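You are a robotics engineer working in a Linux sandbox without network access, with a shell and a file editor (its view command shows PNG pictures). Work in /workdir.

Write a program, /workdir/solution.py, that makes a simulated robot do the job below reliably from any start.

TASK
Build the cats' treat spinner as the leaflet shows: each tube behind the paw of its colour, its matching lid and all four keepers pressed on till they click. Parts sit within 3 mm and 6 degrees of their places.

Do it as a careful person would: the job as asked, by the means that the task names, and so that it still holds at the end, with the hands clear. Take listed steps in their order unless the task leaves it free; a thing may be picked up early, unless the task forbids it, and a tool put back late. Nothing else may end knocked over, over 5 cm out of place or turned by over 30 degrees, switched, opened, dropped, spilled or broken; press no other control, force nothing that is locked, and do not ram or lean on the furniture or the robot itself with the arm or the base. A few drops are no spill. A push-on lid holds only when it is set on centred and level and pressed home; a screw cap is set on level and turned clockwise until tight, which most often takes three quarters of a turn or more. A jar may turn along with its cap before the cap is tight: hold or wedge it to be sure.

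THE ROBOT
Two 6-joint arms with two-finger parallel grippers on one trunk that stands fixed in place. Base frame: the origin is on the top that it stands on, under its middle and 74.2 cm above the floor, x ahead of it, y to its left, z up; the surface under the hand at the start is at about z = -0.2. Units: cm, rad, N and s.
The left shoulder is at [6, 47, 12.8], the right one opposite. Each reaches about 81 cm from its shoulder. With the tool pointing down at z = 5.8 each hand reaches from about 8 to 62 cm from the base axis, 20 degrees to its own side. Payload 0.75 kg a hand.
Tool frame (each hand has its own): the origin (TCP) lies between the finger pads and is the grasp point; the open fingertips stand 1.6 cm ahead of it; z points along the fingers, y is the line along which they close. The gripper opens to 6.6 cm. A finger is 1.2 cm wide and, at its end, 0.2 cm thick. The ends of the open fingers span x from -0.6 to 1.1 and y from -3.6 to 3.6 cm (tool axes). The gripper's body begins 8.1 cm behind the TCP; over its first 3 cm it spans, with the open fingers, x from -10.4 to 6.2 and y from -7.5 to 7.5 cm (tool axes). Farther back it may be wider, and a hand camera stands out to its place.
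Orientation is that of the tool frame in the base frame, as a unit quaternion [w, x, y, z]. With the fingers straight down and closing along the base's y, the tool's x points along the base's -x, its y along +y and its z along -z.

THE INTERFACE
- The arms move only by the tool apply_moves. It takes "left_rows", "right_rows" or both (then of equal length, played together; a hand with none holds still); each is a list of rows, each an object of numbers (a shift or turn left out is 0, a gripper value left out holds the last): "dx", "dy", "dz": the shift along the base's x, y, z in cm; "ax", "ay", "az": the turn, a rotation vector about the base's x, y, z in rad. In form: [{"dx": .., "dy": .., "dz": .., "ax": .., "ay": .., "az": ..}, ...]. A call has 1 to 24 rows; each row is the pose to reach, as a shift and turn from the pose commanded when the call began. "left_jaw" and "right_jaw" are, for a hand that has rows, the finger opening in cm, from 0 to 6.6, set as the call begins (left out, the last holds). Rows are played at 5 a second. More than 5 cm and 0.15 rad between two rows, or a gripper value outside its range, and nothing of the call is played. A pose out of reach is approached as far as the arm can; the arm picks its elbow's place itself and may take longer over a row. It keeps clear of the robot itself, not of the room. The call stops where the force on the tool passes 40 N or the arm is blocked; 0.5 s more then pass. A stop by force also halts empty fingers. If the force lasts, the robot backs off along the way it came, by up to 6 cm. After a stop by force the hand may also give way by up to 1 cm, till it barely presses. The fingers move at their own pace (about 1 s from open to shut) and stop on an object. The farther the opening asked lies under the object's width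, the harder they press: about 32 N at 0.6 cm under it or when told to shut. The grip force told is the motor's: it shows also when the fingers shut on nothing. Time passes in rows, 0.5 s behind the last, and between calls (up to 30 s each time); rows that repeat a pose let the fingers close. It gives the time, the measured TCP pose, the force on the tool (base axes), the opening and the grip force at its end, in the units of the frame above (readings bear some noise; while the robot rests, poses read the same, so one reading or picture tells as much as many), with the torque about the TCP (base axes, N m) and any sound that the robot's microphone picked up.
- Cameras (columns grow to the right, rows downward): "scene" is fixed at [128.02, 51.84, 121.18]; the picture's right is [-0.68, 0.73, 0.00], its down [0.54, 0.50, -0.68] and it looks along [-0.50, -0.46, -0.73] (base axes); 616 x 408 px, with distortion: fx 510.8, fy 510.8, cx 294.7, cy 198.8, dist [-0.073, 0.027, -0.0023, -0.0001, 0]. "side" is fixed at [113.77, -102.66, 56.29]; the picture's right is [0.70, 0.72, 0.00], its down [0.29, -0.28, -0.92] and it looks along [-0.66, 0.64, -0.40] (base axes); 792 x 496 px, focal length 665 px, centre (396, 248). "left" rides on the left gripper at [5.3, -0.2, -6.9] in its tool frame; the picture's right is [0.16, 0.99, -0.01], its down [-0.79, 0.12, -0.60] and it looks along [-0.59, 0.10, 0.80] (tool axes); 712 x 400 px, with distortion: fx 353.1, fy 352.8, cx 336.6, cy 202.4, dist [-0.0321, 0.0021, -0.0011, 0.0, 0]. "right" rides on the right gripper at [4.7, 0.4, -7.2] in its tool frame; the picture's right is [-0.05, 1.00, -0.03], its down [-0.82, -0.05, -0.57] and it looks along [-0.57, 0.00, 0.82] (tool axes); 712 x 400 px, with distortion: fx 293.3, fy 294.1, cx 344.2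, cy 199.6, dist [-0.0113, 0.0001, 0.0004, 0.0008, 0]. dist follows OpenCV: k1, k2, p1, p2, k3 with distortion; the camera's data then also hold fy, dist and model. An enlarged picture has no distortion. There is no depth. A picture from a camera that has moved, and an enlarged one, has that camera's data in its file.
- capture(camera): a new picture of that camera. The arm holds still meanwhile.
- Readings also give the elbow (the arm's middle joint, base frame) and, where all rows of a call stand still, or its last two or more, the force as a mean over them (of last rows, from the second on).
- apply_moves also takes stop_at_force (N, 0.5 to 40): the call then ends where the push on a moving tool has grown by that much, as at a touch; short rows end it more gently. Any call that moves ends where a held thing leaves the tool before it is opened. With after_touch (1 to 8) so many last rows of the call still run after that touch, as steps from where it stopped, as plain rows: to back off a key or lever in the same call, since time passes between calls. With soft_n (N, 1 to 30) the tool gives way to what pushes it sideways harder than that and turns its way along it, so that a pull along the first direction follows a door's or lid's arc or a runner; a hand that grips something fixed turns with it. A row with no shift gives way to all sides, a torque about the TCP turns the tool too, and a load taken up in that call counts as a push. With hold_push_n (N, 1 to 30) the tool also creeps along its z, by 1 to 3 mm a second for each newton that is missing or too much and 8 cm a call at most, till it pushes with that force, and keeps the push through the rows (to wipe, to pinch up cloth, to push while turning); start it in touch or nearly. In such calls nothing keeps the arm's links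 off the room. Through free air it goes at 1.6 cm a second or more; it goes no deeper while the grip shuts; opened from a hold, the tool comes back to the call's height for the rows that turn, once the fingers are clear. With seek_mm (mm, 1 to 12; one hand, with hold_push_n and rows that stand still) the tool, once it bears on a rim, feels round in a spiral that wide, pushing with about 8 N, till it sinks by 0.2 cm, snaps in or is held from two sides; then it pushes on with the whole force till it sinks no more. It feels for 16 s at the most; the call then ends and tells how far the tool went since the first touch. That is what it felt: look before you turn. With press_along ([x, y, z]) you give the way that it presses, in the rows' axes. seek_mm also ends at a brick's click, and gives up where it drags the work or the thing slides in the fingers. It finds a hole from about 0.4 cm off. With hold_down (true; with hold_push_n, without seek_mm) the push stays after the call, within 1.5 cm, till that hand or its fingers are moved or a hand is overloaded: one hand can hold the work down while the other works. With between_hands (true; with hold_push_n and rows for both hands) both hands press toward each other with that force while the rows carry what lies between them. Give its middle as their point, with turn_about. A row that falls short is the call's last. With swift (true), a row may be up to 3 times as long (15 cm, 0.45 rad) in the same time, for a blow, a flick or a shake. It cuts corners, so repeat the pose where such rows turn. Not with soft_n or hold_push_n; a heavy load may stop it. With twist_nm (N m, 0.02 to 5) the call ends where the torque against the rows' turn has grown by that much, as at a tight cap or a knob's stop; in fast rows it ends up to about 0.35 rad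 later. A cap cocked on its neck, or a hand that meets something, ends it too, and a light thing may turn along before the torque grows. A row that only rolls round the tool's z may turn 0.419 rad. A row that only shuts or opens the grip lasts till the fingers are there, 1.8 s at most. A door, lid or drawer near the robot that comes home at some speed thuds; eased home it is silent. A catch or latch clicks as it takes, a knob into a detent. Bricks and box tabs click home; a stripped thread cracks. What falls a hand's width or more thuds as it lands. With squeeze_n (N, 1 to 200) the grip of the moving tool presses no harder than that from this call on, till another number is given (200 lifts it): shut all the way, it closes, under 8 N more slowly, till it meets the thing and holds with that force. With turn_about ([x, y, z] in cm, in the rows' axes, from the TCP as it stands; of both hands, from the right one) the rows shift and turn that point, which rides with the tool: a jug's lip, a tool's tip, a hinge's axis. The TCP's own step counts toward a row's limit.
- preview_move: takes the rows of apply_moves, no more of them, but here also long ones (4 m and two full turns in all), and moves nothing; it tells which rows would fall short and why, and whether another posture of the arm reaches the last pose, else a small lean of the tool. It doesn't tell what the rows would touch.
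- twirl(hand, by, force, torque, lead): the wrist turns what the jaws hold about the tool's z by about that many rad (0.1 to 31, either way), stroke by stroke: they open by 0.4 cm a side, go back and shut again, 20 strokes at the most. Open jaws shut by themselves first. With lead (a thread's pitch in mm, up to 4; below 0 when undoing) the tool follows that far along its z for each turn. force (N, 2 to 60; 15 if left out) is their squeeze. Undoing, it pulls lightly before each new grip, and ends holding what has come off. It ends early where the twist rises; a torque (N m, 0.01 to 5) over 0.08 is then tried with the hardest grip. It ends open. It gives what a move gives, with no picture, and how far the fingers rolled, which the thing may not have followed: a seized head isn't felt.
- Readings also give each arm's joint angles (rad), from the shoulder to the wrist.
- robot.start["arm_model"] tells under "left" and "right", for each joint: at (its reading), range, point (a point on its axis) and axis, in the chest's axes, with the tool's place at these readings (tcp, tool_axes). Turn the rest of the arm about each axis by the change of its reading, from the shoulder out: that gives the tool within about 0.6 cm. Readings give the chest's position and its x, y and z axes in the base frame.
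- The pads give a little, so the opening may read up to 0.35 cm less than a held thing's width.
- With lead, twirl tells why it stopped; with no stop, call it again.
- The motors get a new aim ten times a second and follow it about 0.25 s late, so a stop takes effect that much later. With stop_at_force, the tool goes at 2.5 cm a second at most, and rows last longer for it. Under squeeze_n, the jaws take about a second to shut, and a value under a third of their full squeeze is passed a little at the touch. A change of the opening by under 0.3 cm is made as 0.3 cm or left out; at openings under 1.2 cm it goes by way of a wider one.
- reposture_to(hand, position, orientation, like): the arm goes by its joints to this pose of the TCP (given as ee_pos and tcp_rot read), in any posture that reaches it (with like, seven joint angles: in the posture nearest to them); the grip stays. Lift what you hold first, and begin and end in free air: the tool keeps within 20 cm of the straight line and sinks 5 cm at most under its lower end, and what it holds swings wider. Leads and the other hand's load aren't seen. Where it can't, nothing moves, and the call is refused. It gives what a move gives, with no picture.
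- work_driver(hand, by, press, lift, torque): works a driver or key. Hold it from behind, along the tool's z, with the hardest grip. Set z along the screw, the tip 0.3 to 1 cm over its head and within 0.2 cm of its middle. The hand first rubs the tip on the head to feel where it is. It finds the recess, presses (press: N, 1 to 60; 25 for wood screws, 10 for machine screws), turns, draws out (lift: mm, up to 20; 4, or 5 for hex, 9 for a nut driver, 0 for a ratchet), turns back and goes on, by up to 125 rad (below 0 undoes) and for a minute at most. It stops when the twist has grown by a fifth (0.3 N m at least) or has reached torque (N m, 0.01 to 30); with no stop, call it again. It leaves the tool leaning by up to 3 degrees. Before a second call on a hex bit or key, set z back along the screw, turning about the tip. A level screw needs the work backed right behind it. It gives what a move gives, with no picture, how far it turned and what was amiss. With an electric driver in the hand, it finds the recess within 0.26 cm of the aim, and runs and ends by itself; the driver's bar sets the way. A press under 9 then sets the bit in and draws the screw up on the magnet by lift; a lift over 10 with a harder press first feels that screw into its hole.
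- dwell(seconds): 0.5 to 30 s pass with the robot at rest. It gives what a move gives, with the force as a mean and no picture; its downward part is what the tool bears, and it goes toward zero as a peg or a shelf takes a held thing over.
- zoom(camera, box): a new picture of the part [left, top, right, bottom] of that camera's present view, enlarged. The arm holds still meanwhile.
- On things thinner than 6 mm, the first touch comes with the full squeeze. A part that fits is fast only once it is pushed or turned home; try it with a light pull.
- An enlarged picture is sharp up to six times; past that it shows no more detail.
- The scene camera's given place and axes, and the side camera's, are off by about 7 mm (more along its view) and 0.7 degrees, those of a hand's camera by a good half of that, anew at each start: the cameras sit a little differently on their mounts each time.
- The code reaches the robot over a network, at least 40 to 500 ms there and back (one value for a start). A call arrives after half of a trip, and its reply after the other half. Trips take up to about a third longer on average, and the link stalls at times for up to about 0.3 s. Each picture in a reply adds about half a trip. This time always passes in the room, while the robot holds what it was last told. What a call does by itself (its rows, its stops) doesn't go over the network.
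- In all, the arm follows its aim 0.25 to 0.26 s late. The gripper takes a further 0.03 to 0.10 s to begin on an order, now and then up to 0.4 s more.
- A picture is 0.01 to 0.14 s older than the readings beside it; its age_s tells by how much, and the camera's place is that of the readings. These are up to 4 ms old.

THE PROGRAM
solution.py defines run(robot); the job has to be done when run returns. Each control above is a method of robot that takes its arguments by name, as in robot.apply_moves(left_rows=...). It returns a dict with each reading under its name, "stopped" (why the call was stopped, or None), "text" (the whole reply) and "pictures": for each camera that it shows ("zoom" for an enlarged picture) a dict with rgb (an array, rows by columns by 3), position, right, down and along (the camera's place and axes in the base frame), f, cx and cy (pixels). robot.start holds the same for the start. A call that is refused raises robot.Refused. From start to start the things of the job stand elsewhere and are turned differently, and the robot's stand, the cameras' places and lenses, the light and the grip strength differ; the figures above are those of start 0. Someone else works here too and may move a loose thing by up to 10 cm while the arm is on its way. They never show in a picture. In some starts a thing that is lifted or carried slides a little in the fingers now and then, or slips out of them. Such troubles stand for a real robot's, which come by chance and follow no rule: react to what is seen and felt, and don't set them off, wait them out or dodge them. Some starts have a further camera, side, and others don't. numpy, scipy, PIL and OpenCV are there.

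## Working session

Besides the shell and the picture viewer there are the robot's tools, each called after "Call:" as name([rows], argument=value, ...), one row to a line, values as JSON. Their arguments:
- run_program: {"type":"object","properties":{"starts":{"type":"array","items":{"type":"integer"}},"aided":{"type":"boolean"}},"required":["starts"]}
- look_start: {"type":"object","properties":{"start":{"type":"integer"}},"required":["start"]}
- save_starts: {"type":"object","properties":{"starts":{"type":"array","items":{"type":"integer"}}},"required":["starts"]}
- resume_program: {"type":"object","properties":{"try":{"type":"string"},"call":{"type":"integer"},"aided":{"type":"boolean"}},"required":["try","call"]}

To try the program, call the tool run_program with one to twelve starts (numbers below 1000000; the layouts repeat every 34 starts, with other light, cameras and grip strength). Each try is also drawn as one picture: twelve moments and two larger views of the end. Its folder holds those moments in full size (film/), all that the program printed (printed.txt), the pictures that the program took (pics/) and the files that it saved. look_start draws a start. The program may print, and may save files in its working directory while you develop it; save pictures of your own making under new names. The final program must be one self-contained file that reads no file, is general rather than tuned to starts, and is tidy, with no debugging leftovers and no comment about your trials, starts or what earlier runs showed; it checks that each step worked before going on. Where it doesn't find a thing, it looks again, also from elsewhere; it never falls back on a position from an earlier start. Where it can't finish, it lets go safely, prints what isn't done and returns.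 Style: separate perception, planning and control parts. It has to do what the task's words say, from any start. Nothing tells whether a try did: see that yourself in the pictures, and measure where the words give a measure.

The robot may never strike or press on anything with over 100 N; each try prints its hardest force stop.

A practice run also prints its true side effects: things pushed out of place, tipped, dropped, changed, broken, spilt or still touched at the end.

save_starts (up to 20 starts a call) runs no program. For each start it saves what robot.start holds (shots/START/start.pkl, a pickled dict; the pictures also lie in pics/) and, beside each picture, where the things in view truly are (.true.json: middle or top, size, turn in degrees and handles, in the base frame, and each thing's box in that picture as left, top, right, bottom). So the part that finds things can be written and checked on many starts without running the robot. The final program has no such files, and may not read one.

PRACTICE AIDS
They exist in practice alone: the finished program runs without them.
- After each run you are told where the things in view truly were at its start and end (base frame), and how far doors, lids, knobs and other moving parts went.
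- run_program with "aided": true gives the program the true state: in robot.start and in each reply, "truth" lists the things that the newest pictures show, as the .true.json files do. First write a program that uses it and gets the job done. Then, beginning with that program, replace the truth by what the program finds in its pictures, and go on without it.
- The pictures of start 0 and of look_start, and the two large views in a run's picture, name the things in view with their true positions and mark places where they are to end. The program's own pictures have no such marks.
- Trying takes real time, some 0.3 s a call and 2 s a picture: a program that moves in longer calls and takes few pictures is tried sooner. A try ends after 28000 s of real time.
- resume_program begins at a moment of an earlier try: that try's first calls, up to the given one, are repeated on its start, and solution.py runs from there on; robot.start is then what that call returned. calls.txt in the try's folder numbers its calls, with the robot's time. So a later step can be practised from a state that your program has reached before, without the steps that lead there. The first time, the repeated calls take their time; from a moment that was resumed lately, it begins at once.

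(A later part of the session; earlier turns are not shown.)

```bash
cd /workdir && cat src/30_vision.py src/35_robot_model.py
```

```text
# ======================================================================================
# Perception: pictures, edges, searching and fitting
# ======================================================================================

def hue_saturation_value(rgb):
    hsv = cv2.cvtColor(np.asarray(rgb, np.float32).reshape(1, -1, 3) / 255, cv2.COLOR_RGB2HSV)
    return np.moveaxis(hsv.reshape(np.shape(rgb)), -1, 0)


def tone_match(rgb, tone):
    """How well colours fit a tone, from 0 to 1."""
    hue, saturation, value = hue_saturation_value(rgb)
    if tone == "any":
        return np.ones_like(hue)
    if tone == "dark":
        return ramp(saturation * value, 0.16, 0.09) * ramp(value, 0.75, 0.55)
    if tone == "pale":
        return ramp(saturation, 0.4, 0.22) * ramp(value, 0.15, 0.3)
    middle, width, least = HUES[tone]
    return (ramp(np.abs(wrap(hue - middle, 360)), width + 7, width)
            * ramp(saturation, least - 0.15, least))


class View:
    """A picture without distortion, and the frame of the camera that took it."""

    def __init__(self, picture, frame):
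        self.frame = frame
        self.focal = np.array([picture["f"], picture.get("fy", picture["f"])])
        self.middle = np.array([picture["cx"], picture["cy"]]) - 0.5
        self.rgb = cv2.GaussianBlur(picture["rgb"].astype(np.float32), (0, 0), 0.9)
        self.extent = np.array(self.rgb.shape[1::-1])
        light = np.log(self.rgb + 50)
        self.slopes = [cv2.Scharr(light, -1, 1 - k, k, scale=1 / 32) for k in (0, 1)]
        self.grain = float(np.median(length(self.slopes[0][::3, ::3])))
        self.maps = {}

    @property
    def world(self):
        return self.frame.world

    def project(self, points):
        seen = carry(inverse(self.world), points)
        depth = seen[..., 2]
        return self.middle + self.focal * seen[..., :2] / np.maximum(depth, 0.5)[..., None], depth

    def shows(self, points, border=3):
        pixels, depth = self.project(points)
        inside = np.all((pixels > border) & (pixels < self.extent - 1 - border), axis=-1)
        return inside & (depth > 2)

    def colours(self, points):
        return sample(self.rgb, self.project(points)[0][None])[0]

    def strength(self, across, along):
        """From the colour slopes across and along a line, how much of an edge it is (0 to 1)."""
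        edge = np.maximum(length(across) - 1.5 * length(along), 0) ** 2
        return edge / (edge + (0.01 + 2 * self.grain) ** 2)

    def edge_map(self, direction, reach):
        """Where there is an edge with this normal, in twelfths of pi, within reach pixels."""
        if direction not in self.maps:
            c, s = np.float32([np.cos(direction * np.pi / 12), np.sin(direction * np.pi / 12)])
            dx, dy = self.slopes
            self.maps[direction] = self.strength(c * dx + s * dy, c * dy - s * dx)
        if (direction, reach) not in self.maps:
            disc = cv2.getStructuringElement(cv2.MORPH_ELLIPSE, (reach | 1, reach | 1))
            spread = cv2.GaussianBlur(cv2.dilate(self.maps[direction], disc), (0, 0), 0.4 * reach)
            self.maps[direction, reach] = spread - 0.5 * cv2.blur(spread, (8 * reach + 9,) * 2)
        return self.maps[direction, reach]

    def tone_map(self, tone):
        if tone not in self.maps:
            self.maps[tone] = (0.1 + 0.9 * tone_match(self.rgb, tone)).astype(np.float32)
        return self.maps[tone]


def sample(image, pixels):
    return cv2.remap(image, pixels.astype(np.float32), None, cv2.INTER_LINEAR,
                     borderMode=cv2.BORDER_REPLICATE)


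class Trace:
    """The pieces of a body's edges that a view should show, and what it shows near them."""

    def __init__(self, view, body, screens, clip=True):
        self.view, self.body = view, body
        camera, world, pieces = view.world, body.world, body.shape.pieces
        points = carry(world, body.size * pieces[:, :3])
        along, first, second = (pieces[:, k:k + 3] @ world[:3, :3].T for k in (3, 6, 9))
        radius, size = body.size * pieces[:, 12], body.size * pieces[:, 13]
        to_eye = camera[:3, 3] - points
        square = to_eye - along * dots(to_eye, along)[:, None]
        facing = np.array([dots(first, unit(square)), dots(second, unit(square))])
        crease = facing.min(axis=0) > 0
        side = np.cross(along, unit(square))
        side *= np.where(dots(side, first + second) < 0, -1, 1)[:, None]
        near = np.minimum(radius / length(square), 0.9)[:, None]
        graze = side * np.sqrt(1 - near ** 2) + unit(square) * near
        points = points + radius[:, None] * np.where(crease[:, None], unit(first + second), graze)
        keep = np.where(crease, (radius < 0.12) & (facing.min(axis=0) > 0.12),
                        facing.max(axis=0) > 0.05) & (length(square) > 0.25 * length(to_eye))
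        if clip:
            keep &= view.shows(points)
        for screen in screens:
            if keep.any():
                keep[keep] = ~screen.hides(points[keep], camera[:3, 3])
        self.index = np.flatnonzero(keep)
        self.points, self.crease, self.side = points[keep], crease[keep], side[keep]
        self.tones = pieces[keep, 15].astype(int)
        self.pixels, depth = view.project(self.points)
        run = view.project(self.points + 0.01 * along[keep])[0] - self.pixels
        out = view.project(self.points + 0.01 * self.side)[0] - self.pixels
        self.along = unit(run)
        self.normal = self.along[:, ::-1] * (1, -1)
        self.normal *= np.where(dots(self.normal, out) < 0, -1, 1)[:, None]
        self.span = 100 * length(run) * size[keep]
        self.zoom = view.focal[0] / depth
        self.weight = pieces[keep, 14] * np.where(self.crease, 0.6, 1) * ramp(self.span, 0, 2)
        self.noise = np.hypot(0.5, self.zoom * (0.015 + 0.5 * self.crease * radius[keep]))
        slope = np.c_[self.normal * view.focal, -dots(self.normal, self.pixels - view.middle)]
        self.slope = slope @ camera[:3, :3].T / depth[:, None]

    def __len__(self):
        return len(self.points)

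    def jacobian(self, frame):
        """How the pieces move across their edges, in pixels, as the frame is nudged."""
        sign = (frame in self.body.lineage()) - (frame in self.view.frame.lineage())
        if not sign and frame is not self.body:
            return np.zeros((len(self), 7))
        world = frame.world
        lever = self.points - world[:3, 3]
        return np.c_[sign * self.slope @ world[:3, :3],
                     sign * np.cross(lever, self.slope) @ world[:3, :3],
                     (frame is self.body) * dots(lever, self.slope)]

    def scan(self, reach):
        """Finds the edges across each piece: their strengths and offsets, pixel by pixel."""
        view, steps = self.view, np.arange(-reach - 3, reach + 4)
        lines = self.pixels[:, None] + steps[:, None] * self.normal[:, None]
        stride = (np.clip(self.span, 3, 16)[:, None] * self.along)[:, None]
        taps = [lines + share * stride for share in (-0.4, -0.2, 0, 0.2, 0.4)]
        dx, dy = (np.mean([sample(slope, tap) for tap in taps], axis=0) for slope in view.slopes)
        nx, ny = self.normal.T[:, :, None, None]
        height = length(nx * dx + ny * dy)
        before, here, after = height[:, 2:-4], height[:, 3:-3], height[:, 4:-2]
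        peak = (here > before) & (here >= after)
        vertex = 0.5 * (before - after) / np.minimum(before + after - 2 * here, -1e-9)
        self.offsets = steps[3:-3] + np.where(peak, vertex, 0)
        strongest = cv2.dilate(height, np.ones((1, 7)))[:, 3:-3]
        strength = view.strength(nx * dx + ny * dy, nx * dy - ny * dx)[:, 3:-3]
        self.peaks = peak * strength * ramp(here / (strongest + 1e-9), 0.15, 0.6)
        colours = sample(view.rgb, lines)
        for tone in np.unique(self.tones):
            rows = self.tones == tone
            match = tone_match(colours[rows], TONES[tone])
            self.peaks[rows] *= 0.1 + 0.9 * match[:, :-6]
        self.reach = reach
        return self

    def support(self):
        """For each piece, how well an edge of the picture lies on it (0 to 1)."""
        return np.max(self.peaks * np.exp(-(self.offsets / (3 * self.noise[:, None])) ** 2), axis=1)


def trace_all(views, bodies, screens):
    traces = (Trace(view, body, screens) for view in views for body in bodies)
    return [trace for trace in traces if len(trace)]


def support(views, body, screens):
    """The share of a body's visible edges that the views bear out, and their summed weight."""
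    traces = [trace.scan(6) for trace in trace_all(views, [body], screens)]
    seen = sum(trace.weight.sum() for trace in traces)
    return sum(trace.weight @ trace.support() for trace in traces) / max(seen, 1e-6), seen


def align(views, bodies, screens, frame, tries=1500):
    """Searches at random, within what is believed of a frame, for where its edges match."""
    traces = [trace for trace in trace_all(views, bodies, screens) if trace.jacobian(frame).any()]
    if not traces:
        return
    root, start = np.linalg.cholesky(frame.cov), frame.offset()
    jacobian = np.vstack([trace.jacobian(frame) for trace in traces])
    spread = length(jacobian @ root)
    reach = int(np.clip(3.5 * spread.max(), 6, 150))
    peaks = np.vstack([trace.scan(reach).peaks for trace in traces])
    weight = np.concatenate([trace.weight for trace in traces])
    groups = np.repeat(np.arange(len(traces)), [len(trace) for trace in traces])
    chosen = slice(None, None, 1 + len(peaks) // 500)
    peaks, weight, groups, jacobian, spread = (
        values[chosen] for values in (peaks, weight, groups, jacobian, spread))
    weight *= min(1, 60 / weight.sum())
    random = np.random.default_rng(0)
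    swarm = np.r_[[np.linalg.solve(root, start)], 1.2 * random.standard_normal((2 * tries, 7))]
    rows = np.arange(len(peaks)) * peaks.shape[1]
    for heat in (0.35, 0.25, 0.17, 0.11, 0.07, 0.04):
        merit = np.zeros(peaks.shape, np.float32)
        for group in np.unique(groups):
            blur = max(1.2, 0.8 * heat * np.median(spread[groups == group]))
            near = gaussian_filter1d(peaks[groups == group], blur, mode="constant") * 2.5 * blur
            merit[groups == group] = np.log(0.2 + np.minimum(near, 1))
        moves = ((swarm @ root.T - start) @ jacobian.T + reach + 0.5).astype(int)
        scores = merit.ravel()[rows + np.clip(moves, 0, 2 * reach)] @ weight
        best = swarm[np.argsort(0.5 * dots(swarm, swarm) - scores)[:tries // 40]]
        brood = np.repeat(best, 40, axis=0)
        scatter = heat * random.uniform(0.2, 1.5, (len(brood), 1))
        swarm = np.r_[best, brood + scatter * random.standard_normal(brood.shape)]
    frame.nudge(root @ best[0] - start)


def refine(views, bodies, screens, frames, widths=(4.0, 2.0, 1.2)):
    """Adjusts the frames together, by robust least squares, so that the edges meet."""
    prior = np.zeros((7 * len(frames),) * 2)
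    for k, frame in enumerate(frames):
        prior[7 * k:7 * k + 7, 7 * k:7 * k + 7] = np.linalg.inv(frame.cov)
    stiffness = prior
    for width in widths:
        traces = [trace.scan(int(4 * width + 2)) for trace in trace_all(views, bodies, screens)]
        if not traces:
            break
        jacobian = np.vstack([np.hstack([t.jacobian(frame) for frame in frames]) for t in traces])
        peaks, offsets, noise, weight = (
            np.concatenate([getattr(trace, name) for trace in traces])
            for name in ("peaks", "offsets", "noise", "weight"))
        start = np.concatenate([frame.offset() for frame in frames])
        step, rows = np.zeros(len(start)), np.arange(len(peaks))
        for narrowing in (1.3, 1.0, 0.8, 0.7):
            miss = (offsets - (jacobian @ step)[:, None]) / (width * narrowing * noise[:, None])
            pull = peaks / (1 + 0.5 * miss ** 2) ** 2
            best = pull.argmax(axis=1)
            weighted = jacobian.T * (0.3 * weight * pull[rows, best] / noise ** 2)
            stiffness = prior + weighted @ jacobian
            step = np.linalg.solve(stiffness, weighted @ offsets[rows, best] - prior @ start)
        for frame, part in zip(frames, step.reshape(-1, 7)):
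            frame.nudge(part)
    cov = np.linalg.inv(stiffness)
    for k, frame in enumerate(frames):
        frame.fitted_cov = cov[7 * k:7 * k + 7, 7 * k:7 * k + 7]


def sweep(views, body, poses, reach, step, count):
    """Slides a body in each of the poses over a level square; gives the best (score, pose)."""
    cells = 2 * int(reach / step) + 1
    level = body.parent.world[:3, :3]
    across = step * level[:, :2]
    corner = -(cells // 2) * across.sum(axis=1)
    flags = cv2.INTER_NEAREST | cv2.WARP_INVERSE_MAP
    scores = np.zeros((len(poses), cells, cells), np.float32)
    for score, local in zip(scores, poses):
        body.local, total = local, 1e-6
        for view in views:
            trace, camera = Trace(view, body, [body], clip=False), view.world
            lens = np.c_[np.r_[np.diag(view.focal), [[0, 0]]], np.r_[view.middle, 1]]
            lens = lens @ camera[:3, :3].T
            slack = max(2, round(1.2 * step * view.focal[0] / view.project(body.place)[1]))
            directions = np.round(heading(trace.normal.T) * 12 / np.pi).astype(int) % 12
            for k in range(0, len(trace), 1 + len(trace) // 70):
                on_edge = trace.points[k] + corner - camera[:3, 3]
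                within = on_edge - trace.side[k] * (1.5 + 0.6 * slack) / trace.zoom[k]
                edge, tone = (
                    cv2.warpPerspective(image, lens @ np.c_[across, point], (cells, cells),
                                        flags=flags)
                    for image, point in ((view.edge_map(directions[k], slack), on_edge),
                                         (view.tone_map(TONES[trace.tones[k]]), within)))
                score += trace.weight[k] * edge * tone
                total += trace.weight[k]
        score /= total
    best = scores.max(axis=0)
    rows, columns = np.nonzero(best >= cv2.dilate(best, np.ones((5, 5))))
    found = []
    for k in np.argsort(-best[rows, columns])[:count]:
        row, column = rows[k], columns[k]
        shift = step * np.array([column - cells // 2, row - cells // 2, 0])
        found.append((best[row, column], shifted(poses[scores[:, row, column].argmax()], shift)))
    return found
# ======================================================================================
# Perception: the robot's cameras and hands
# ======================================================================================

def camera_pose(picture):
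    axes = np.c_[picture["right"], picture["down"], picture["along"]]
    return pose(picture["position"], Rotation.from_matrix(axes).as_matrix())


class Camera(Frame):
    def __init__(self, robot, name, parent=None):
        self.robot, self.name, self.data = robot, name, robot.start["pictures"][name]
        super().__init__(camera_pose(self.data), parent)

    def view(self, points=None):
        """Takes a picture, enlarged as far as it still holds the points."""
        extent = np.array(self.data["rgb"].shape[1::-1], float)
        box = np.r_[0, 0, extent]
        if points is not None:
            seen = carry(inverse(self.world), points)
            rays = seen[:, :2] / np.maximum(seen[:, 2:], 1)
            rays *= 1 + self.data.get("dist", [0])[0] * np.minimum(dots(rays, rays), 0.6)[:, None]
            pixels = np.clip(self.data["f"] * rays + (self.data["cx"], self.data["cy"]), 0, extent)
            low, high = pixels.min(axis=0), pixels.max(axis=0)
            half = extent / 2 * max(*(high - low) / extent, 1 / 6)
            middle = np.clip((low + high) / 2, half, extent - half)
            box = np.r_[middle - half, middle + half]
        reply = self.robot.zoom(camera=self.name, box=box.round(1).tolist())
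        return View(reply["pictures"]["zoom"], self)


class PoseErrors:
    """Learns, as a Gaussian process over postures, how far a tool lies from its reading."""

    JOINT_OFFSETS = np.array([0.007, 0.007, 0.007, 0.04, 0.04, 0.04])
    DRIFT = np.diag([0.08] * 3 + [0.003] * 3) ** 2
    JITTER = np.diag([0.04] * 3 + [0.002] * 3) ** 2

    def __init__(self, side):
        self.side, self.postures, self.errors = side, np.zeros((0, 6)), np.zeros(0)
        self.bases, self.kernel = np.zeros((0, 18)), np.zeros((0, 0))
        self.inverse_kernel = self.kernel

    def relate(self, joints):
        """The posture's basis, and its error's covariance with itself and with those seen."""
        tool = tool_pose(self.side, joints)
        place, axes = tool[:3, 3], tool[:3, :3]
        stand = np.diag([1.0] * 3 + [0.008] * 3)
        stand[:3, 3:] = 0.008 * np.cross(np.eye(3), place - 50 * X).T
        basis = np.c_[joint_rates(self.side, joints, place) * self.JOINT_OFFSETS, stand,
                      np.kron(np.diag([0.2, 0.004]), axes)]
        nearness = np.exp(-(length(self.postures - joints) / 0.4) ** 2)
        return (basis, basis @ basis.T + self.DRIFT + self.JITTER,
                basis @ self.bases.T + np.kron(nearness, self.DRIFT).reshape(6, -1))

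    def expect(self, joints):
        _, own, shared = self.relate(joints)
        gain = shared @ self.inverse_kernel
        return gain @ self.errors, own - gain @ shared.T

    def learn(self, joints, error, cov):
        basis, own, shared = self.relate(joints)
        self.postures, self.errors = np.r_[self.postures, [joints]], np.r_[self.errors, error]
        self.bases = np.r_[self.bases, basis]
        self.kernel = np.block([[self.kernel, shared.T], [shared, own + cov]])
        self.inverse_kernel = np.linalg.inv(self.kernel)


class Hand:
    """What is known of one arm: its readings, its true pose and what it holds."""

    def __init__(self, robot, side):
        self.side, self.errors, self.tool, self.held = side, PoseErrors(side), Frame(), None
        self.grip = Frame(pose(PAD), self.tool)
        self.fingers = [Body("finger", finger_shape(sign), parent=self.tool, margin=0.1)
                        for sign in (1, -1)]
        self.links = {k: Body("link", shape) for k, shape in LINK_SHAPES.items()}
        self.read(robot.start)
        self.camera = Camera(robot, side, self.tool)
        self.camera.believe(inverse(self.reading) @ self.camera.local, 0.3, 0.005)
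        self.palm = Body("palm", palm_shape(self.camera.local), parent=self.tool)

    @property
    def bodies(self):
        return [*self.fingers, self.palm, *self.links.values()]

    def read(self, reply):
        place, rotation, angles, force, self.width, self.squeeze = (
            reply[f"{self.side}_{name}"] for name in
            ("ee_pos", "tcp_rot", "joint angles", "force", "grip_width", "grasp_force"))
        self.reading = pose(place, Rotation.from_quat(np.roll(rotation, -1)).as_matrix())
        self.joints = solve_joints(self.side, self.reading)
        self.flipped = np.delete(angles, 2)[4] < 0
        self.force = np.array(force)
        for finger, sign in zip(self.fingers, (1, -1)):
            finger.local = pose(sign * self.width / 2 * Y)
        frames = link_poses(self.side, self.joints)
        for k, link in self.links.items():
            link.local = frames[k]
        self.predict()

    def predict(self):
        error, cov = self.errors.expect(self.joints)
        self.tool.believe(moved(self.reading, error), 0, 0)
        axes = np.kron(np.eye(2), self.tool.local[:3, :3])
        self.tool.cov[:6, :6] = axes.T @ cov @ axes

    def learn(self):
        """Takes the tool's pose, as just fitted to the pictures, into the model of errors."""
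        axes = np.kron(np.eye(2), self.tool.local[:3, :3])
        self.errors.learn(self.joints, difference(self.reading, self.tool.local),
                          2 * axes @ self.tool.fitted_cov[:6, :6] @ axes.T)

    def joints_for(self, tool):
        """The joint readings at which the tool truly has this pose."""
        joints = solve_joints(self.side, tool)
        for _ in range(3):
            joints = solve_joints(self.side, moved(tool, -self.errors.expect(joints)[0]))
        return joints

    def fit_camera(self):
        """Finds how the camera sits on its bracket from where it sees the fingers."""
        views = [self.camera.view()]
        align(views, self.fingers, [], self.camera)
        refine(views, self.fingers, [], [self.camera], (6.0, 3.0, 1.5))
        self.camera.mean, self.camera.cov = self.camera.local, self.camera.fitted_cov
        self.palm.shape = palm_shape(self.camera.local)
```

```bash
cd /workdir && cat src/40_scene.py
```

```text
# ======================================================================================
# Perception: the scene
# ======================================================================================

class Trouble(Exception):
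    """A step did not work out."""


def square(centre, reach, heights=(0,)):
    return np.array([(centre[0] + x, centre[1] + y, z)
                     for x in (-reach, reach) for y in (-reach, reach) for z in heights])


def disc(centre, reach, heights=(0,)):
    return np.array([np.r_[centre[:2], z] + reach * turn(Z * k * np.pi / 6)[0]
                     for k in range(12) for z in heights])


def spun(local, centre, span=360, step=10):
    """A pose, turned about the vertical in steps of degrees and put over a point."""
    return [pose((*centre[:2], 0), turn(Z * angle * DEG)) @ local
            for angle in np.arange(-span / 2, span / 2, step)]


class Scene:
    """Where everything is, as far as the pictures have shown it."""

    def __init__(self, robot):
        self.hands = {side: Hand(robot, side) for side in SHOULDERS}
        self.cameras = [Camera(robot, name) for name in ("scene", "side")
                        if name in robot.start["pictures"]]
        self.table = Frame()
        self.table.believe(pose(-0.4 * Z), 0.5 * Z, 0)
        for camera in self.cameras:
            camera.believe(camera.local, 0.8, 0.011)
        self.things, self.board, self.paws = [], None, COLOURS

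    def of_kind(self, *kinds):
        return [thing for thing in self.things if thing.kind in kinds]

    @property
    def screens(self):
        return self.things + [body for hand in self.hands.values() for body in hand.bodies]

    @property
    def landmarks(self):
        """The things that stand still and whose shapes are known exactly."""
        return [thing for thing in self.of_kind("board", "tray", *RESTS)
                if self.table in thing.lineage()]

    def floor(self, place):
        """How high over the table a part would lie at this place."""
        for thing in self.of_kind("board", "tray"):
            if np.all(np.abs(thing.own(place)[:2]) < thing.shape.high[:2]):
                return thing.size * (BOARD_TOP if thing is self.board else TRAY_FLOOR)
        return 0.0

    def merit(self, views, body):
        """How well the views bear a body out; what little is seen of it counts for less."""
        share, seen = support(views, body, self.screens + [body])
        return share * seen / (seen + 8)

    def candidates(self, views, model, poses, reach, step, count, tipping=0.0, sizing=0.0):
        """Copies of a model, fitted where the views show something like it."""
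        found = []
        for _, local in sweep(views, model, poses, reach, step, count):
            trial = Body(model.kind, model.shape, parent=self.table, size=model.size)
            twist = min(0.15, 1.0 / length(model.shape.high[:2]))
            trial.believe(local, (step, step, tipping), (tipping, tipping, twist), sizing)
            align(views, [trial], self.screens + [trial], trial, 600)
            refine(views, [trial], self.screens + [trial], [trial])
            found.append(trial)
        return found

    def is_free(self, body):
        """Whether a body has its place to itself."""
        others = [thing for thing in self.of_kind("board", *RESTS) if thing is not body]
        return all(thing.distance(body.skin()).min() > -0.25 < body.distance(thing.skin()).min()
                   and length(thing.centre - body.centre) > 1.2 for thing in others)

    def adopt(self, views, candidates, least):
        """Adds the best of the candidates to the scene, if it is good enough."""
        scored = [(self.merit(views, body), k) for k, body in enumerate(candidates)
                  if body not in self.things and self.is_free(body)]
        DEV.note('adopt', candidates and candidates[0].kind, np.sort([s for s, _ in scored])[::-1][:3])
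        if not scored or max(scored)[0] < least:
            return None
        self.things.append(candidates[max(scored)[1]])
        return self.things[-1]

    def adjust(self, views):
        """Makes the fixed cameras, the table's height and the things agree with each other."""
        bodies = self.landmarks
        for body in bodies:
            tipping = 0.06 if body.kind == "keeper" else 0.004 * (body.kind in RESTS)
            if body.kind in RESTS:
                body.size = self.board.size
            body.believe(body.local, (3, 3, 0.06), (tipping, tipping, 0.1), 0.03 * (body.kind not in RESTS))
        self.board.believe(self.board.local, (3, 3, 0), 0.1 * Z, 0.03)
        refine(views, bodies, self.screens, [self.table, *self.cameras, *bodies])

    def find_board(self, middle):
        """Seeks the board in each fixed camera, then brings the cameras into line on it."""
        found = []
        for camera in self.cameras:
            views = [camera.view(disc(middle, 38))]
            for size in (0.96, 1.04):
                model = Body("board", board_shape(), parent=self.table, size=size)
                for trial in self.candidates(views, model, spun(rest(0), middle, step=5), 30, 0.6, 3,
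                                             sizing=0.03):
                    found.append((self.merit(views, trial), trial, camera))
        merit, board, best = max(found, key=lambda entry: entry[0])
        if merit < 0.35:
            return []
        views = [camera.view(disc(board.place, 17)) for camera in self.cameras]
        for camera in self.cameras:
            if camera is not best:
                camera.believe(camera.mean, 1.2, 0.016)
                align(views, [board], [board], camera, 3000)
                camera.cov /= 2
        turned = Body("board", board.shape, board.local @ rest(0, Z, 180), self.table, board.size)
        self.board = self.adopt(views, [board, turned], 0)
        self.adjust(views)
        return views

    def find_tray(self, holders):
        """The uprights' tray stands on the board's right, the tubes' tray on its left."""
        middle = self.board.place + 4 * X + (-32 if holders else 32) * Y
        views = [camera.view(disc(middle, 32)) for camera in self.cameras]
        model = Body("tray", tray_shape(29 if holders else 30, holders), parent=self.table,
                     size=self.board.size)
        poses = spun(rest(0), middle, 360 if holders else 90, 3)
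        return self.adopt(views, self.candidates(views, model, poses, 20, 0.6, 6, sizing=0.01), 0.1)

    def find_parts(self, views, tray, wanted):
        """Seeks, standing on a tray, those of the wanted parts that the scene still lacks."""
        for kind, shape, number in wanted:
            number -= sum(part.shape.tone == shape.tone for part in self.of_kind(kind))
            if number > 0:
                model = Body(kind, shape, parent=self.table, size=self.board.size)
                standing = pose(model.size * (RESTS[kind][0][:3, 3] + TRAY_FLOOR * Z))
                poses = spun(standing, tray.place, 360 / SYMMETRY[kind], 15)
                found = self.candidates(views, model, poses, 16, 0.25, 4 * number,
                                        tipping=0.06 if kind == "keeper" else 0.01)
                for _ in range(number):
                    self.adopt(views, found, 0.3)

    def find_obstacle(self, kind, shape, middle, span):
        views = [camera.view(disc(middle, 40, (0, shape.high[2]))) for camera in self.cameras]
        model = Body(kind, shape, parent=self.table)
        poses = spun(rest(0), middle, span, 4)
        self.adopt(views, self.candidates(views, model, poses, 28, 1.0, 6, sizing=0.04), 0.1)
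        return views

    def survey(self):
        views = self.find_board(50 * X)
        for holders, wanted in ((True, [("upright", upright_shape(), 4), ("keeper", keeper_shape(), 4)]),
                                (False, [("tube", tube_shape(c), 1) for c in COLOURS] + [("lid", lid_shape(c), 1) for c in COLOURS])):
            tray = self.find_tray(holders)
            near = [camera.view(np.r_[disc(tray.place, 17), disc(tray.place, 10, (14,))]) for camera in self.cameras]
            views += near
            self.adjust(views)
            self.find_parts(near, tray, wanted)
            self.adjust(views)
        for camera in self.cameras:
            camera.believe(camera.local, 0.05, 0.0004)
        self.find_obstacle("leaflet", leaflet_shape(), self.board.place - 20 * X, 90)

    def look(self, hand, points, loose):
        """Fits the loose frames, the hand and what it holds to new pictures of a place."""
        far, close = [camera.view(points) for camera in self.cameras], [hand.camera.view()]
        marks, screens, held = self.landmarks, self.screens, [hand.held] if hand.held else []
        for frame in loose:
            align(far, [body for body in marks if frame in body.lineage()], screens, frame, 600)
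        align(close, marks, screens, hand.tool)
        align(far + close, held, screens, hand.grip, 800)
        refine(far + close, marks + held, screens, [*loose, hand.tool, hand.grip, *self.cameras],
               (5.0, 2.5, 1.2))
        shares, weights = np.transpose([support(close, body, screens) for body in marks])
        if shares @ weights > 0.4 * weights.sum() + 5:
            hand.learn()
        DEV.looked(self, hand, far + close, loose, shares, weights)
        return far + close
```

```bash
cd /workdir && cat src/50_planning.py src/60_drive.py
```

```text
# ======================================================================================
# Planning
# ======================================================================================

STAND_OFF = 5.0
LIFTS = {"upright": 2.8, "tube": 3.4, "keeper": 2.4, "lid": 1.8}


@dataclass
class Grasps:
    """Tool poses in a part's axes, ordered by azimuth, with the widths between the pads."""
    tools: np.ndarray
    widths: np.ndarray
    costs: np.ndarray


@dataclass
class Transfer:
    """One hand takes a part by a grasp and puts it at a goal."""
    side: str
    grasp: np.ndarray
    width: float
    goal: np.ndarray
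    final: bool
    cost: float


def pinches(kind, across):
    """Where fingertips can take a part: width, lowest height, lead past its axis, and cost."""
    if kind == "upright":
        width, lead = (UPRIGHT_SIZE[0], 1.2) if across else (UPRIGHT_SIZE[1], 0.45)
        return [(width, low, lead, 0.1 * low) for low in (3.4, 5, 7, 9, 11)]
    if kind == "tube":
        return [(2 * TUBE_RADIUS, low, 0.8, cost) for low, cost in ((2.1, 0.3), (1.3, 0), (-1, 0.3))]
    if kind == "keeper":
        return [(CAP_SIZE[0 if across else 1], 0.15, 0.35, 0)]
    return [(2 * LID_RADIUS, 0.3, 0.65, 0)]


def grasps_on(part, palm):
    count, found = 24 if part.kind in ("tube", "lid") else 4, []
    for k, tilt in itertools.product(range(count), np.array([0, 12, 24, 33, 42, 50, 60, 75, 90]) * DEG):
        azimuth, sine = 2 * np.pi * k / count, np.sin(tilt)
        for width, low, lead, cost in pinches(part.kind, across=k % 2):
            tip = turns(Z, azimuth) @ (lead * sine, 0, part.size * low + 0.5 * sine)
            tool = tilted_tool(tip, azimuth, tilt) @ pose(-FINGER_TIP * Z)
            fingers = carry(tool, finger_skin(part.size * width + 0.5)) / part.size
            skin = carry(inverse(tool), part.size * part.shape.skin)
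            if palm.distance(skin).min() < 0.8 or part.shape.distance(fingers).min() < 0.15:
                cost = np.inf
            found.append((tool, part.size * width, cost + 0.8 * tilt ** 2))
    return Grasps(*map(np.array, zip(*found)))


FINGER_SKIN = np.unique(finger_shape(1).skin, axis=0)


def finger_skin(opening):
    one = FINGER_SKIN + np.multiply.outer(opening / 2, Y)[..., None, :]
    return np.concatenate([one, one * (1, -1, 1)], axis=-2)


def spread(frames, points):
    """Points, carried by each of many frames."""
    return points @ np.swapaxes(frames[:, :3, :3], 1, 2) + frames[:, None, :3, 3]


def crowding(room, least, ample):
    return np.where(room < least, np.inf, 2 * ramp(room, ample, least) ** 2)


class Planner:
    """Chooses grasps, stopovers and routes; it moves nothing."""

    def __init__(self, scene):
        self.scene, self.known_grasps = scene, {}
        self.random = np.random.default_rng(0)

    def grasps(self, part):
        if part.kind not in self.known_grasps:
            self.known_grasps[part.kind] = grasps_on(part, self.scene.hands["right"].palm.shape)
        return self.known_grasps[part.kind]

    def obstacles(self, but=None):
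        return [thing for thing in self.scene.things
                if thing is not but and self.scene.table in thing.lineage()]

    def clearance(self, points, obstacles, enough=4.0):
        """For each set of points, how near it comes to the table or to an obstacle."""
        flat = points.reshape(-1, 3)
        gaps = np.minimum(flat[:, 2] - self.scene.table.place[2], enough)
        low, high = points.min(axis=1), points.max(axis=1)
        for thing in obstacles:
            skin = thing.skin()
            least, most = skin.min(axis=0) - enough, skin.max(axis=0) + enough
            sets = np.all((high > least) & (low < most), axis=1)
            near = np.flatnonzero(np.repeat(sets, points.shape[1]))
            near = near[np.all((flat[near] > least) & (flat[near] < most), axis=1)]
            if len(near):
                gaps[near] = np.minimum(gaps[near], thing.distance(flat[near]))
        return gaps.reshape(points.shape[:2]).min(axis=1)

    def arm_clearance(self, side, joints, obstacles):
        """How near the palm and the links come to anything, in each posture."""
        frames = link_poses(side, joints)
        skins = [spread(frames[k], shape.skin) for k, shape in LINK_SHAPES.items()]
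        skins.append(spread(frames[-1], self.scene.hands[side].palm.shape.skin))
        return self.clearance(np.concatenate(skins, axis=1), obstacles)

    def tool_costs(self, side, tools, openings, lift, obstacles):
        """How awkward it is to be at each pose, to come to it and to rise from it."""
        stations = [tools, pose(lift * Z) @ tools, tools @ pose(-STAND_OFF * Z), tools @ pose(-1.5 * Z)]
        joints = solve_joints(side, np.array(stations))
        costs = crowding(joint_room(joints).min(axis=0), 0.04, 0.35)
        for station, postures, share in zip(stations, joints, (1, 0.2, 0.2, 0.2)):
            live = np.isfinite(costs)
            if live.any():
                fingers = spread(station[live], finger_skin(openings[live]))
                costs[live] += share * crowding(self.clearance(fingers, obstacles, 1), 0.02, 0.6)
            live = np.isfinite(costs)
            if live.any():
                room = self.arm_clearance(side, postures[live], obstacles)
                costs[live] += share * crowding(room, 0.4, 2.0)
        return costs

    def grasp_costs(self, part, place, obstacles):
        """For both hands and each grasp, how awkward it is with the part at this place."""
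        grasps = self.grasps(part)
        costs = [self.tool_costs(side, place @ grasps.tools, grasps.widths + 0.7, LIFTS[part.kind],
                                 obstacles) + grasps.costs / 2 for side in SHOULDERS]
        return np.reshape(costs, (2, SYMMETRY[part.kind], -1))

    def transfer(self, part, taking, putting, goal, final):
        """The best transfer, given the grasps' costs at its two ends."""
        costs, grasps = taking.min(axis=1) + putting.min(axis=1), self.grasps(part)
        side, k = np.unravel_index(costs.argmin(), costs.shape)
        take, put = (ends[side, :, k].argmin() * costs.shape[1] + k for ends in (taking, putting))
        return Transfer(list(SHOULDERS)[side], grasps.tools[take], grasps.widths[take],
                        goal @ grasps.tools[put] @ inverse(grasps.tools[take]), final, costs[side, k])

    def stopovers(self, part, count=6):
        """Free level spots among the things on the table, those nearest to both arms first."""
        scene, obstacles = self.scene, self.obstacles(part)
        hull = ConvexHull(np.vstack([thing.skin()[:, :2] for thing in obstacles])).equations
        spots = np.array(list(itertools.product(np.arange(20, 70, 1.5), np.arange(-40, 40, 1.5), [0])))
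        spots = spots[np.all(spots[:, :2] @ hull[:, :2].T + hull[:, 2] < -3, axis=1)]
        spots[:, 2] = [scene.table.place[2] + scene.floor(spot) for spot in spots]
        room = np.r_[disc(Z, 1.2, (0.4,)), disc(Z, 3.2, (0.4, 4, 8)), disc(Z, 5.5, (3, 8, 12))]
        spots = spots[self.clearance(spots[:, None] + room, obstacles, 1) > 0.3]
        spots = spots[spots[:, 2] < scene.table.place[2] + 1]
        chosen = []
        for spot in sorted(spots, key=lambda spot: max(length(spot - s) for s in SHOULDERS.values())):
            if len(chosen) < count and all(length(spot - other) > 5 for other in chosen):
                chosen.append(spot)
        return chosen

    def next_transfer(self, part, seat):
        """The first leg of the best way to bring a part to its seat, or None."""
        obstacles = self.obstacles(part)
        taking, putting = (self.grasp_costs(part, place, obstacles) for place in (part.world, seat))
        best = self.transfer(part, taking, putting, seat, True)
        if best.cost > taking.min() + putting.min() + 2:
            standing = pose(part.size * RESTS[part.kind][0][:3, 3])
            for spot in self.stopovers(part):
                for place in spun(shifted(standing, spot[2] * Z), spot, 360 / SYMMETRY[part.kind], 45):
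                    there = self.grasp_costs(part, place, obstacles)
                    first = self.transfer(part, taking, there, place, False)
                    first.cost += self.transfer(part, there, putting, seat, True).cost + 1.5
                    best = min(best, first, key=lambda transfer: transfer.cost)
        return best if np.isfinite(best.cost) else None

    def opening(self, part, tool, width):
        """How far to open round a part: as much room inside the fingers as outside."""
        openings = np.minimum(width + np.arange(0.6, 2.3, 0.2), WIDEST)
        room = self.clearance(carry(tool, finger_skin(openings)), self.obstacles(part), 1)
        return float(openings[np.minimum((openings - width) / 2, room + 2 * (room > room[0] - 0.01)).argmax()])

    def route(self, hand, end, opening):
        """Postures that lead a hand, with what it holds, to another posture through free air."""
        side, ends = hand.side, np.array([hand.joints, end])
        other = next(other for other in self.scene.hands.values() if other is not hand)
        obstacles = self.obstacles() + other.bodies
        load = finger_skin(opening)
        if hand.held:
            load = np.r_[load, carry(inverse(hand.tool.world), hand.held.skin())]
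        error = pose(hand.errors.expect(end)[0][:3])

        def room(postures):
            return np.minimum(self.clearance(spread(tool_pose(side, postures), load), obstacles),
                              self.arm_clearance(side, postures, obstacles))

        def is_clear(first, second):
            postures = np.linspace(first, second, 3 + int(np.abs(first - second) @ LEVERS / 2))
            away = length(tool_pose(side, postures)[:, None, :3, 3] - tools[:, :3, 3])
            return np.all(room(postures) > np.minimum((slack + 0.2 * away).min(axis=1) - 0.25, 2.0))

        tools, slack = tool_pose(side, ends), room(ends)
        shifts = self.random.uniform((-1, -1, 0), (1, 1, 1.5), (60, 3)) * np.linspace(2, 22, 60)[:, None]
        shifts = np.r_[shifts, np.outer((3, 6, 10, 15, 20), Z)]
        vias = solve_joints(side, np.array([shifted(tool, shift) for tool in tools for shift in shifts]))
        vias = vias[joint_room(vias) > 0.04]
        nodes = np.r_[ends, vias[room(vias) > np.minimum(slack.min(), 2)]]
        spans = length((nodes[:, None] - nodes) * LEVERS) + 3
        clear = set()
        for _ in range(400):
            before = dijkstra(spans, indices=1, return_predecessors=True)[1]
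            if before[0] < 0:
                break
            way = [0]
            while way[-1] != 1:
                way.append(before[way[-1]])
            for leg in zip(way, way[1:]):
                if leg not in clear and not is_clear(*nodes[list(leg)]):
                    spans[leg] = spans[leg[::-1]] = np.inf
                    break
                clear.add(leg)
            else:
                return nodes[way[1:]]
        raise Trouble("there is no free way for the arm")
# ======================================================================================
# Control: driving an arm
# ======================================================================================

def way_to(start, end, shift, twist):
    """Poses on the straight way from one pose to another, no farther apart than told."""
    step = difference(start, end)
    count = 1 + int(max(length(step[:3]) / shift, length(step[3:]) / twist))
    return [moved(start, step * (k + 1) / count) for k in range(count)]


class Drive:
    """Moves one arm. Its joints lag their aims, each way by its own amount, which is learnt."""

    SCATTER = 1e-3 * np.array([1.5, 2.5, 3.5, 1, 1, 1])
    STIFFNESS = 100 * np.array([150, 300, 250, 40, 60, 30])

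    def __init__(self, robot, scene, side):
        self.robot, self.scene, self.side, self.hand = robot, scene, side, scene.hands[side]
        self.aim, self.aim_is_sure, self.reply = self.hand.reading, False, robot.start
        self.lags = 1e-3 * np.array([[-5, -36, -15, -1, -8, -2], [5, -9, -3, 1, -5, 2]])

    def call(self, control, **arguments):
        self.reply = getattr(self.robot, control)(**arguments)
        for hand in self.scene.hands.values():
            hand.read(self.reply)
        DEV.called(self, control, arguments)

    def play(self, aims, jaw=None, **options):
        """Plays poses as rows; tells whether they all were played."""
        if jaw is not None:
            options[f"{self.side}_jaw"] = float(jaw)
        aims = [aim for leg in zip([self.aim, *aims], aims) for aim in way_to(*leg, 4.8, 0.14)]
        for first in range(0, len(aims), 16):
            batch = aims[first:first + 16]
            rows = [dict(zip(("dx", "dy", "dz", "ax", "ay", "az"), difference(self.aim, aim).tolist()))
                    for aim in batch]
            self.call("apply_moves", **{f"{self.side}_rows": rows}, **options)
            if self.reply["stopped"]:
                self.aim, self.aim_is_sure = self.hand.reading, False
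                return False
            self.aim = batch[-1]
        return True

    def lag_scale(self, joints):
        """The shoulder lags the more, the farther out the arm's weight hangs."""
        elbow, wrist = (length((frame[:3, 3] - SHOULDERS[self.side])[:2])
                        for frame in link_poses(self.side, joints)[1:3])
        return np.array([1, (elbow + 2 * wrist) / 115, 1, 1, 1, 1])

    def lag(self, joints, change=np.zeros(6)):
        """How far the aims must lie off the joints for these to move so, or to rest."""
        share = 0.5 + 0.5 * np.sign(change) * (np.abs(change) * LEVERS > 0.03)
        return self.lag_scale(joints) * (self.lags[0] + share * (self.lags[1] - self.lags[0]))

    def sync(self):
        """Sets the aim anew where a stop has left it uncertain. Needs free air."""
        if not self.aim_is_sure:
            joints = self.hand.joints + self.lag(self.hand.joints)
            aim = tool_pose(self.side, joints)
            try:
                self.call("reposture_to", hand=self.side, position=aim[:3, 3].tolist(),
                          orientation=np.roll(Rotation.from_matrix(aim[:3, :3]).as_quat(), 1).tolist(),
                          like=np.insert(joints * READING_SIGNS[self.side], 2, 0).tolist())
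            except self.robot.Refused as refusal:
                DEV.note('refused', refusal)
                return
            self.aim, self.aim_is_sure = aim, True

    def follow(self, postures, pace=4.0, free=True, **options):
        """Goes through postures, given as joint readings, by about the pace in each row."""
        aims = []
        for start, end in zip([self.hand.joints, *postures], postures):
            change = end - start
            way = tool_pose(self.side, np.linspace(start, end, 6))[:, :3, 3]
            rows = 1 + int(max(length(np.diff(way, axis=0)).sum() / pace, np.abs(change).max() / 0.12))
            aims.extend(at + self.lag(at, change) for at in np.linspace(start, end, rows + 1)[bool(aims):])
        done = self.play(tool_pose(self.side, np.array(aims)), **options)
        if done and free:
            miss = np.clip(end - self.hand.joints, -0.015, 0.015) / self.lag_scale(end)
            self.lags += miss * np.where([change < -1e-3, change > 1e-3], 0.3, 0.15)
            self.lags.sort(axis=0)
        return done

    def slide(self, tool, pace=1.5, **options):
        """Goes straight to a true pose of the tool."""
        way = way_to(self.hand.tool.world, tool, 2, 0.2)
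        return self.follow([self.hand.joints_for(at) for at in way], pace, **options)

    def settle(self, tool, point=PAD, tolerance=0.1, tries=8):
        """Corrects, with few joints, until a point on the tool lies where this pose puts it."""
        weights = np.array([1, 1, 0.35, 4, 4, 4])
        choices = np.array(list(itertools.product((0, 1), repeat=6))[1:])
        for _ in range(tries):
            here = self.hand.tool.world
            miss = weights * difference(here @ pose(point), tool @ pose(point))
            if length(miss) < tolerance:
                break
            rates = weights[:, None] * joint_rates(self.side, self.hand.joints, carry(here, point))
            changes = np.linalg.pinv(rates * choices[:, None]) @ miss
            scatter = length(rates.T) * (self.SCATTER * choices + 0.1 * np.abs(changes))
            costs = length(changes @ rates.T - miss) ** 2 + 0.5 * length(scatter) ** 2
            self.follow([self.hand.joints + changes[costs.argmin()]], 1.0)
        DEV.note('  settle', _, difference(self.hand.tool.world @ pose(point), tool @ pose(point)) * [1, 1, 1, 57, 57, 57])

    def set_jaw(self, opening, **options):
        self.play([self.aim], jaw=opening, **options)
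```

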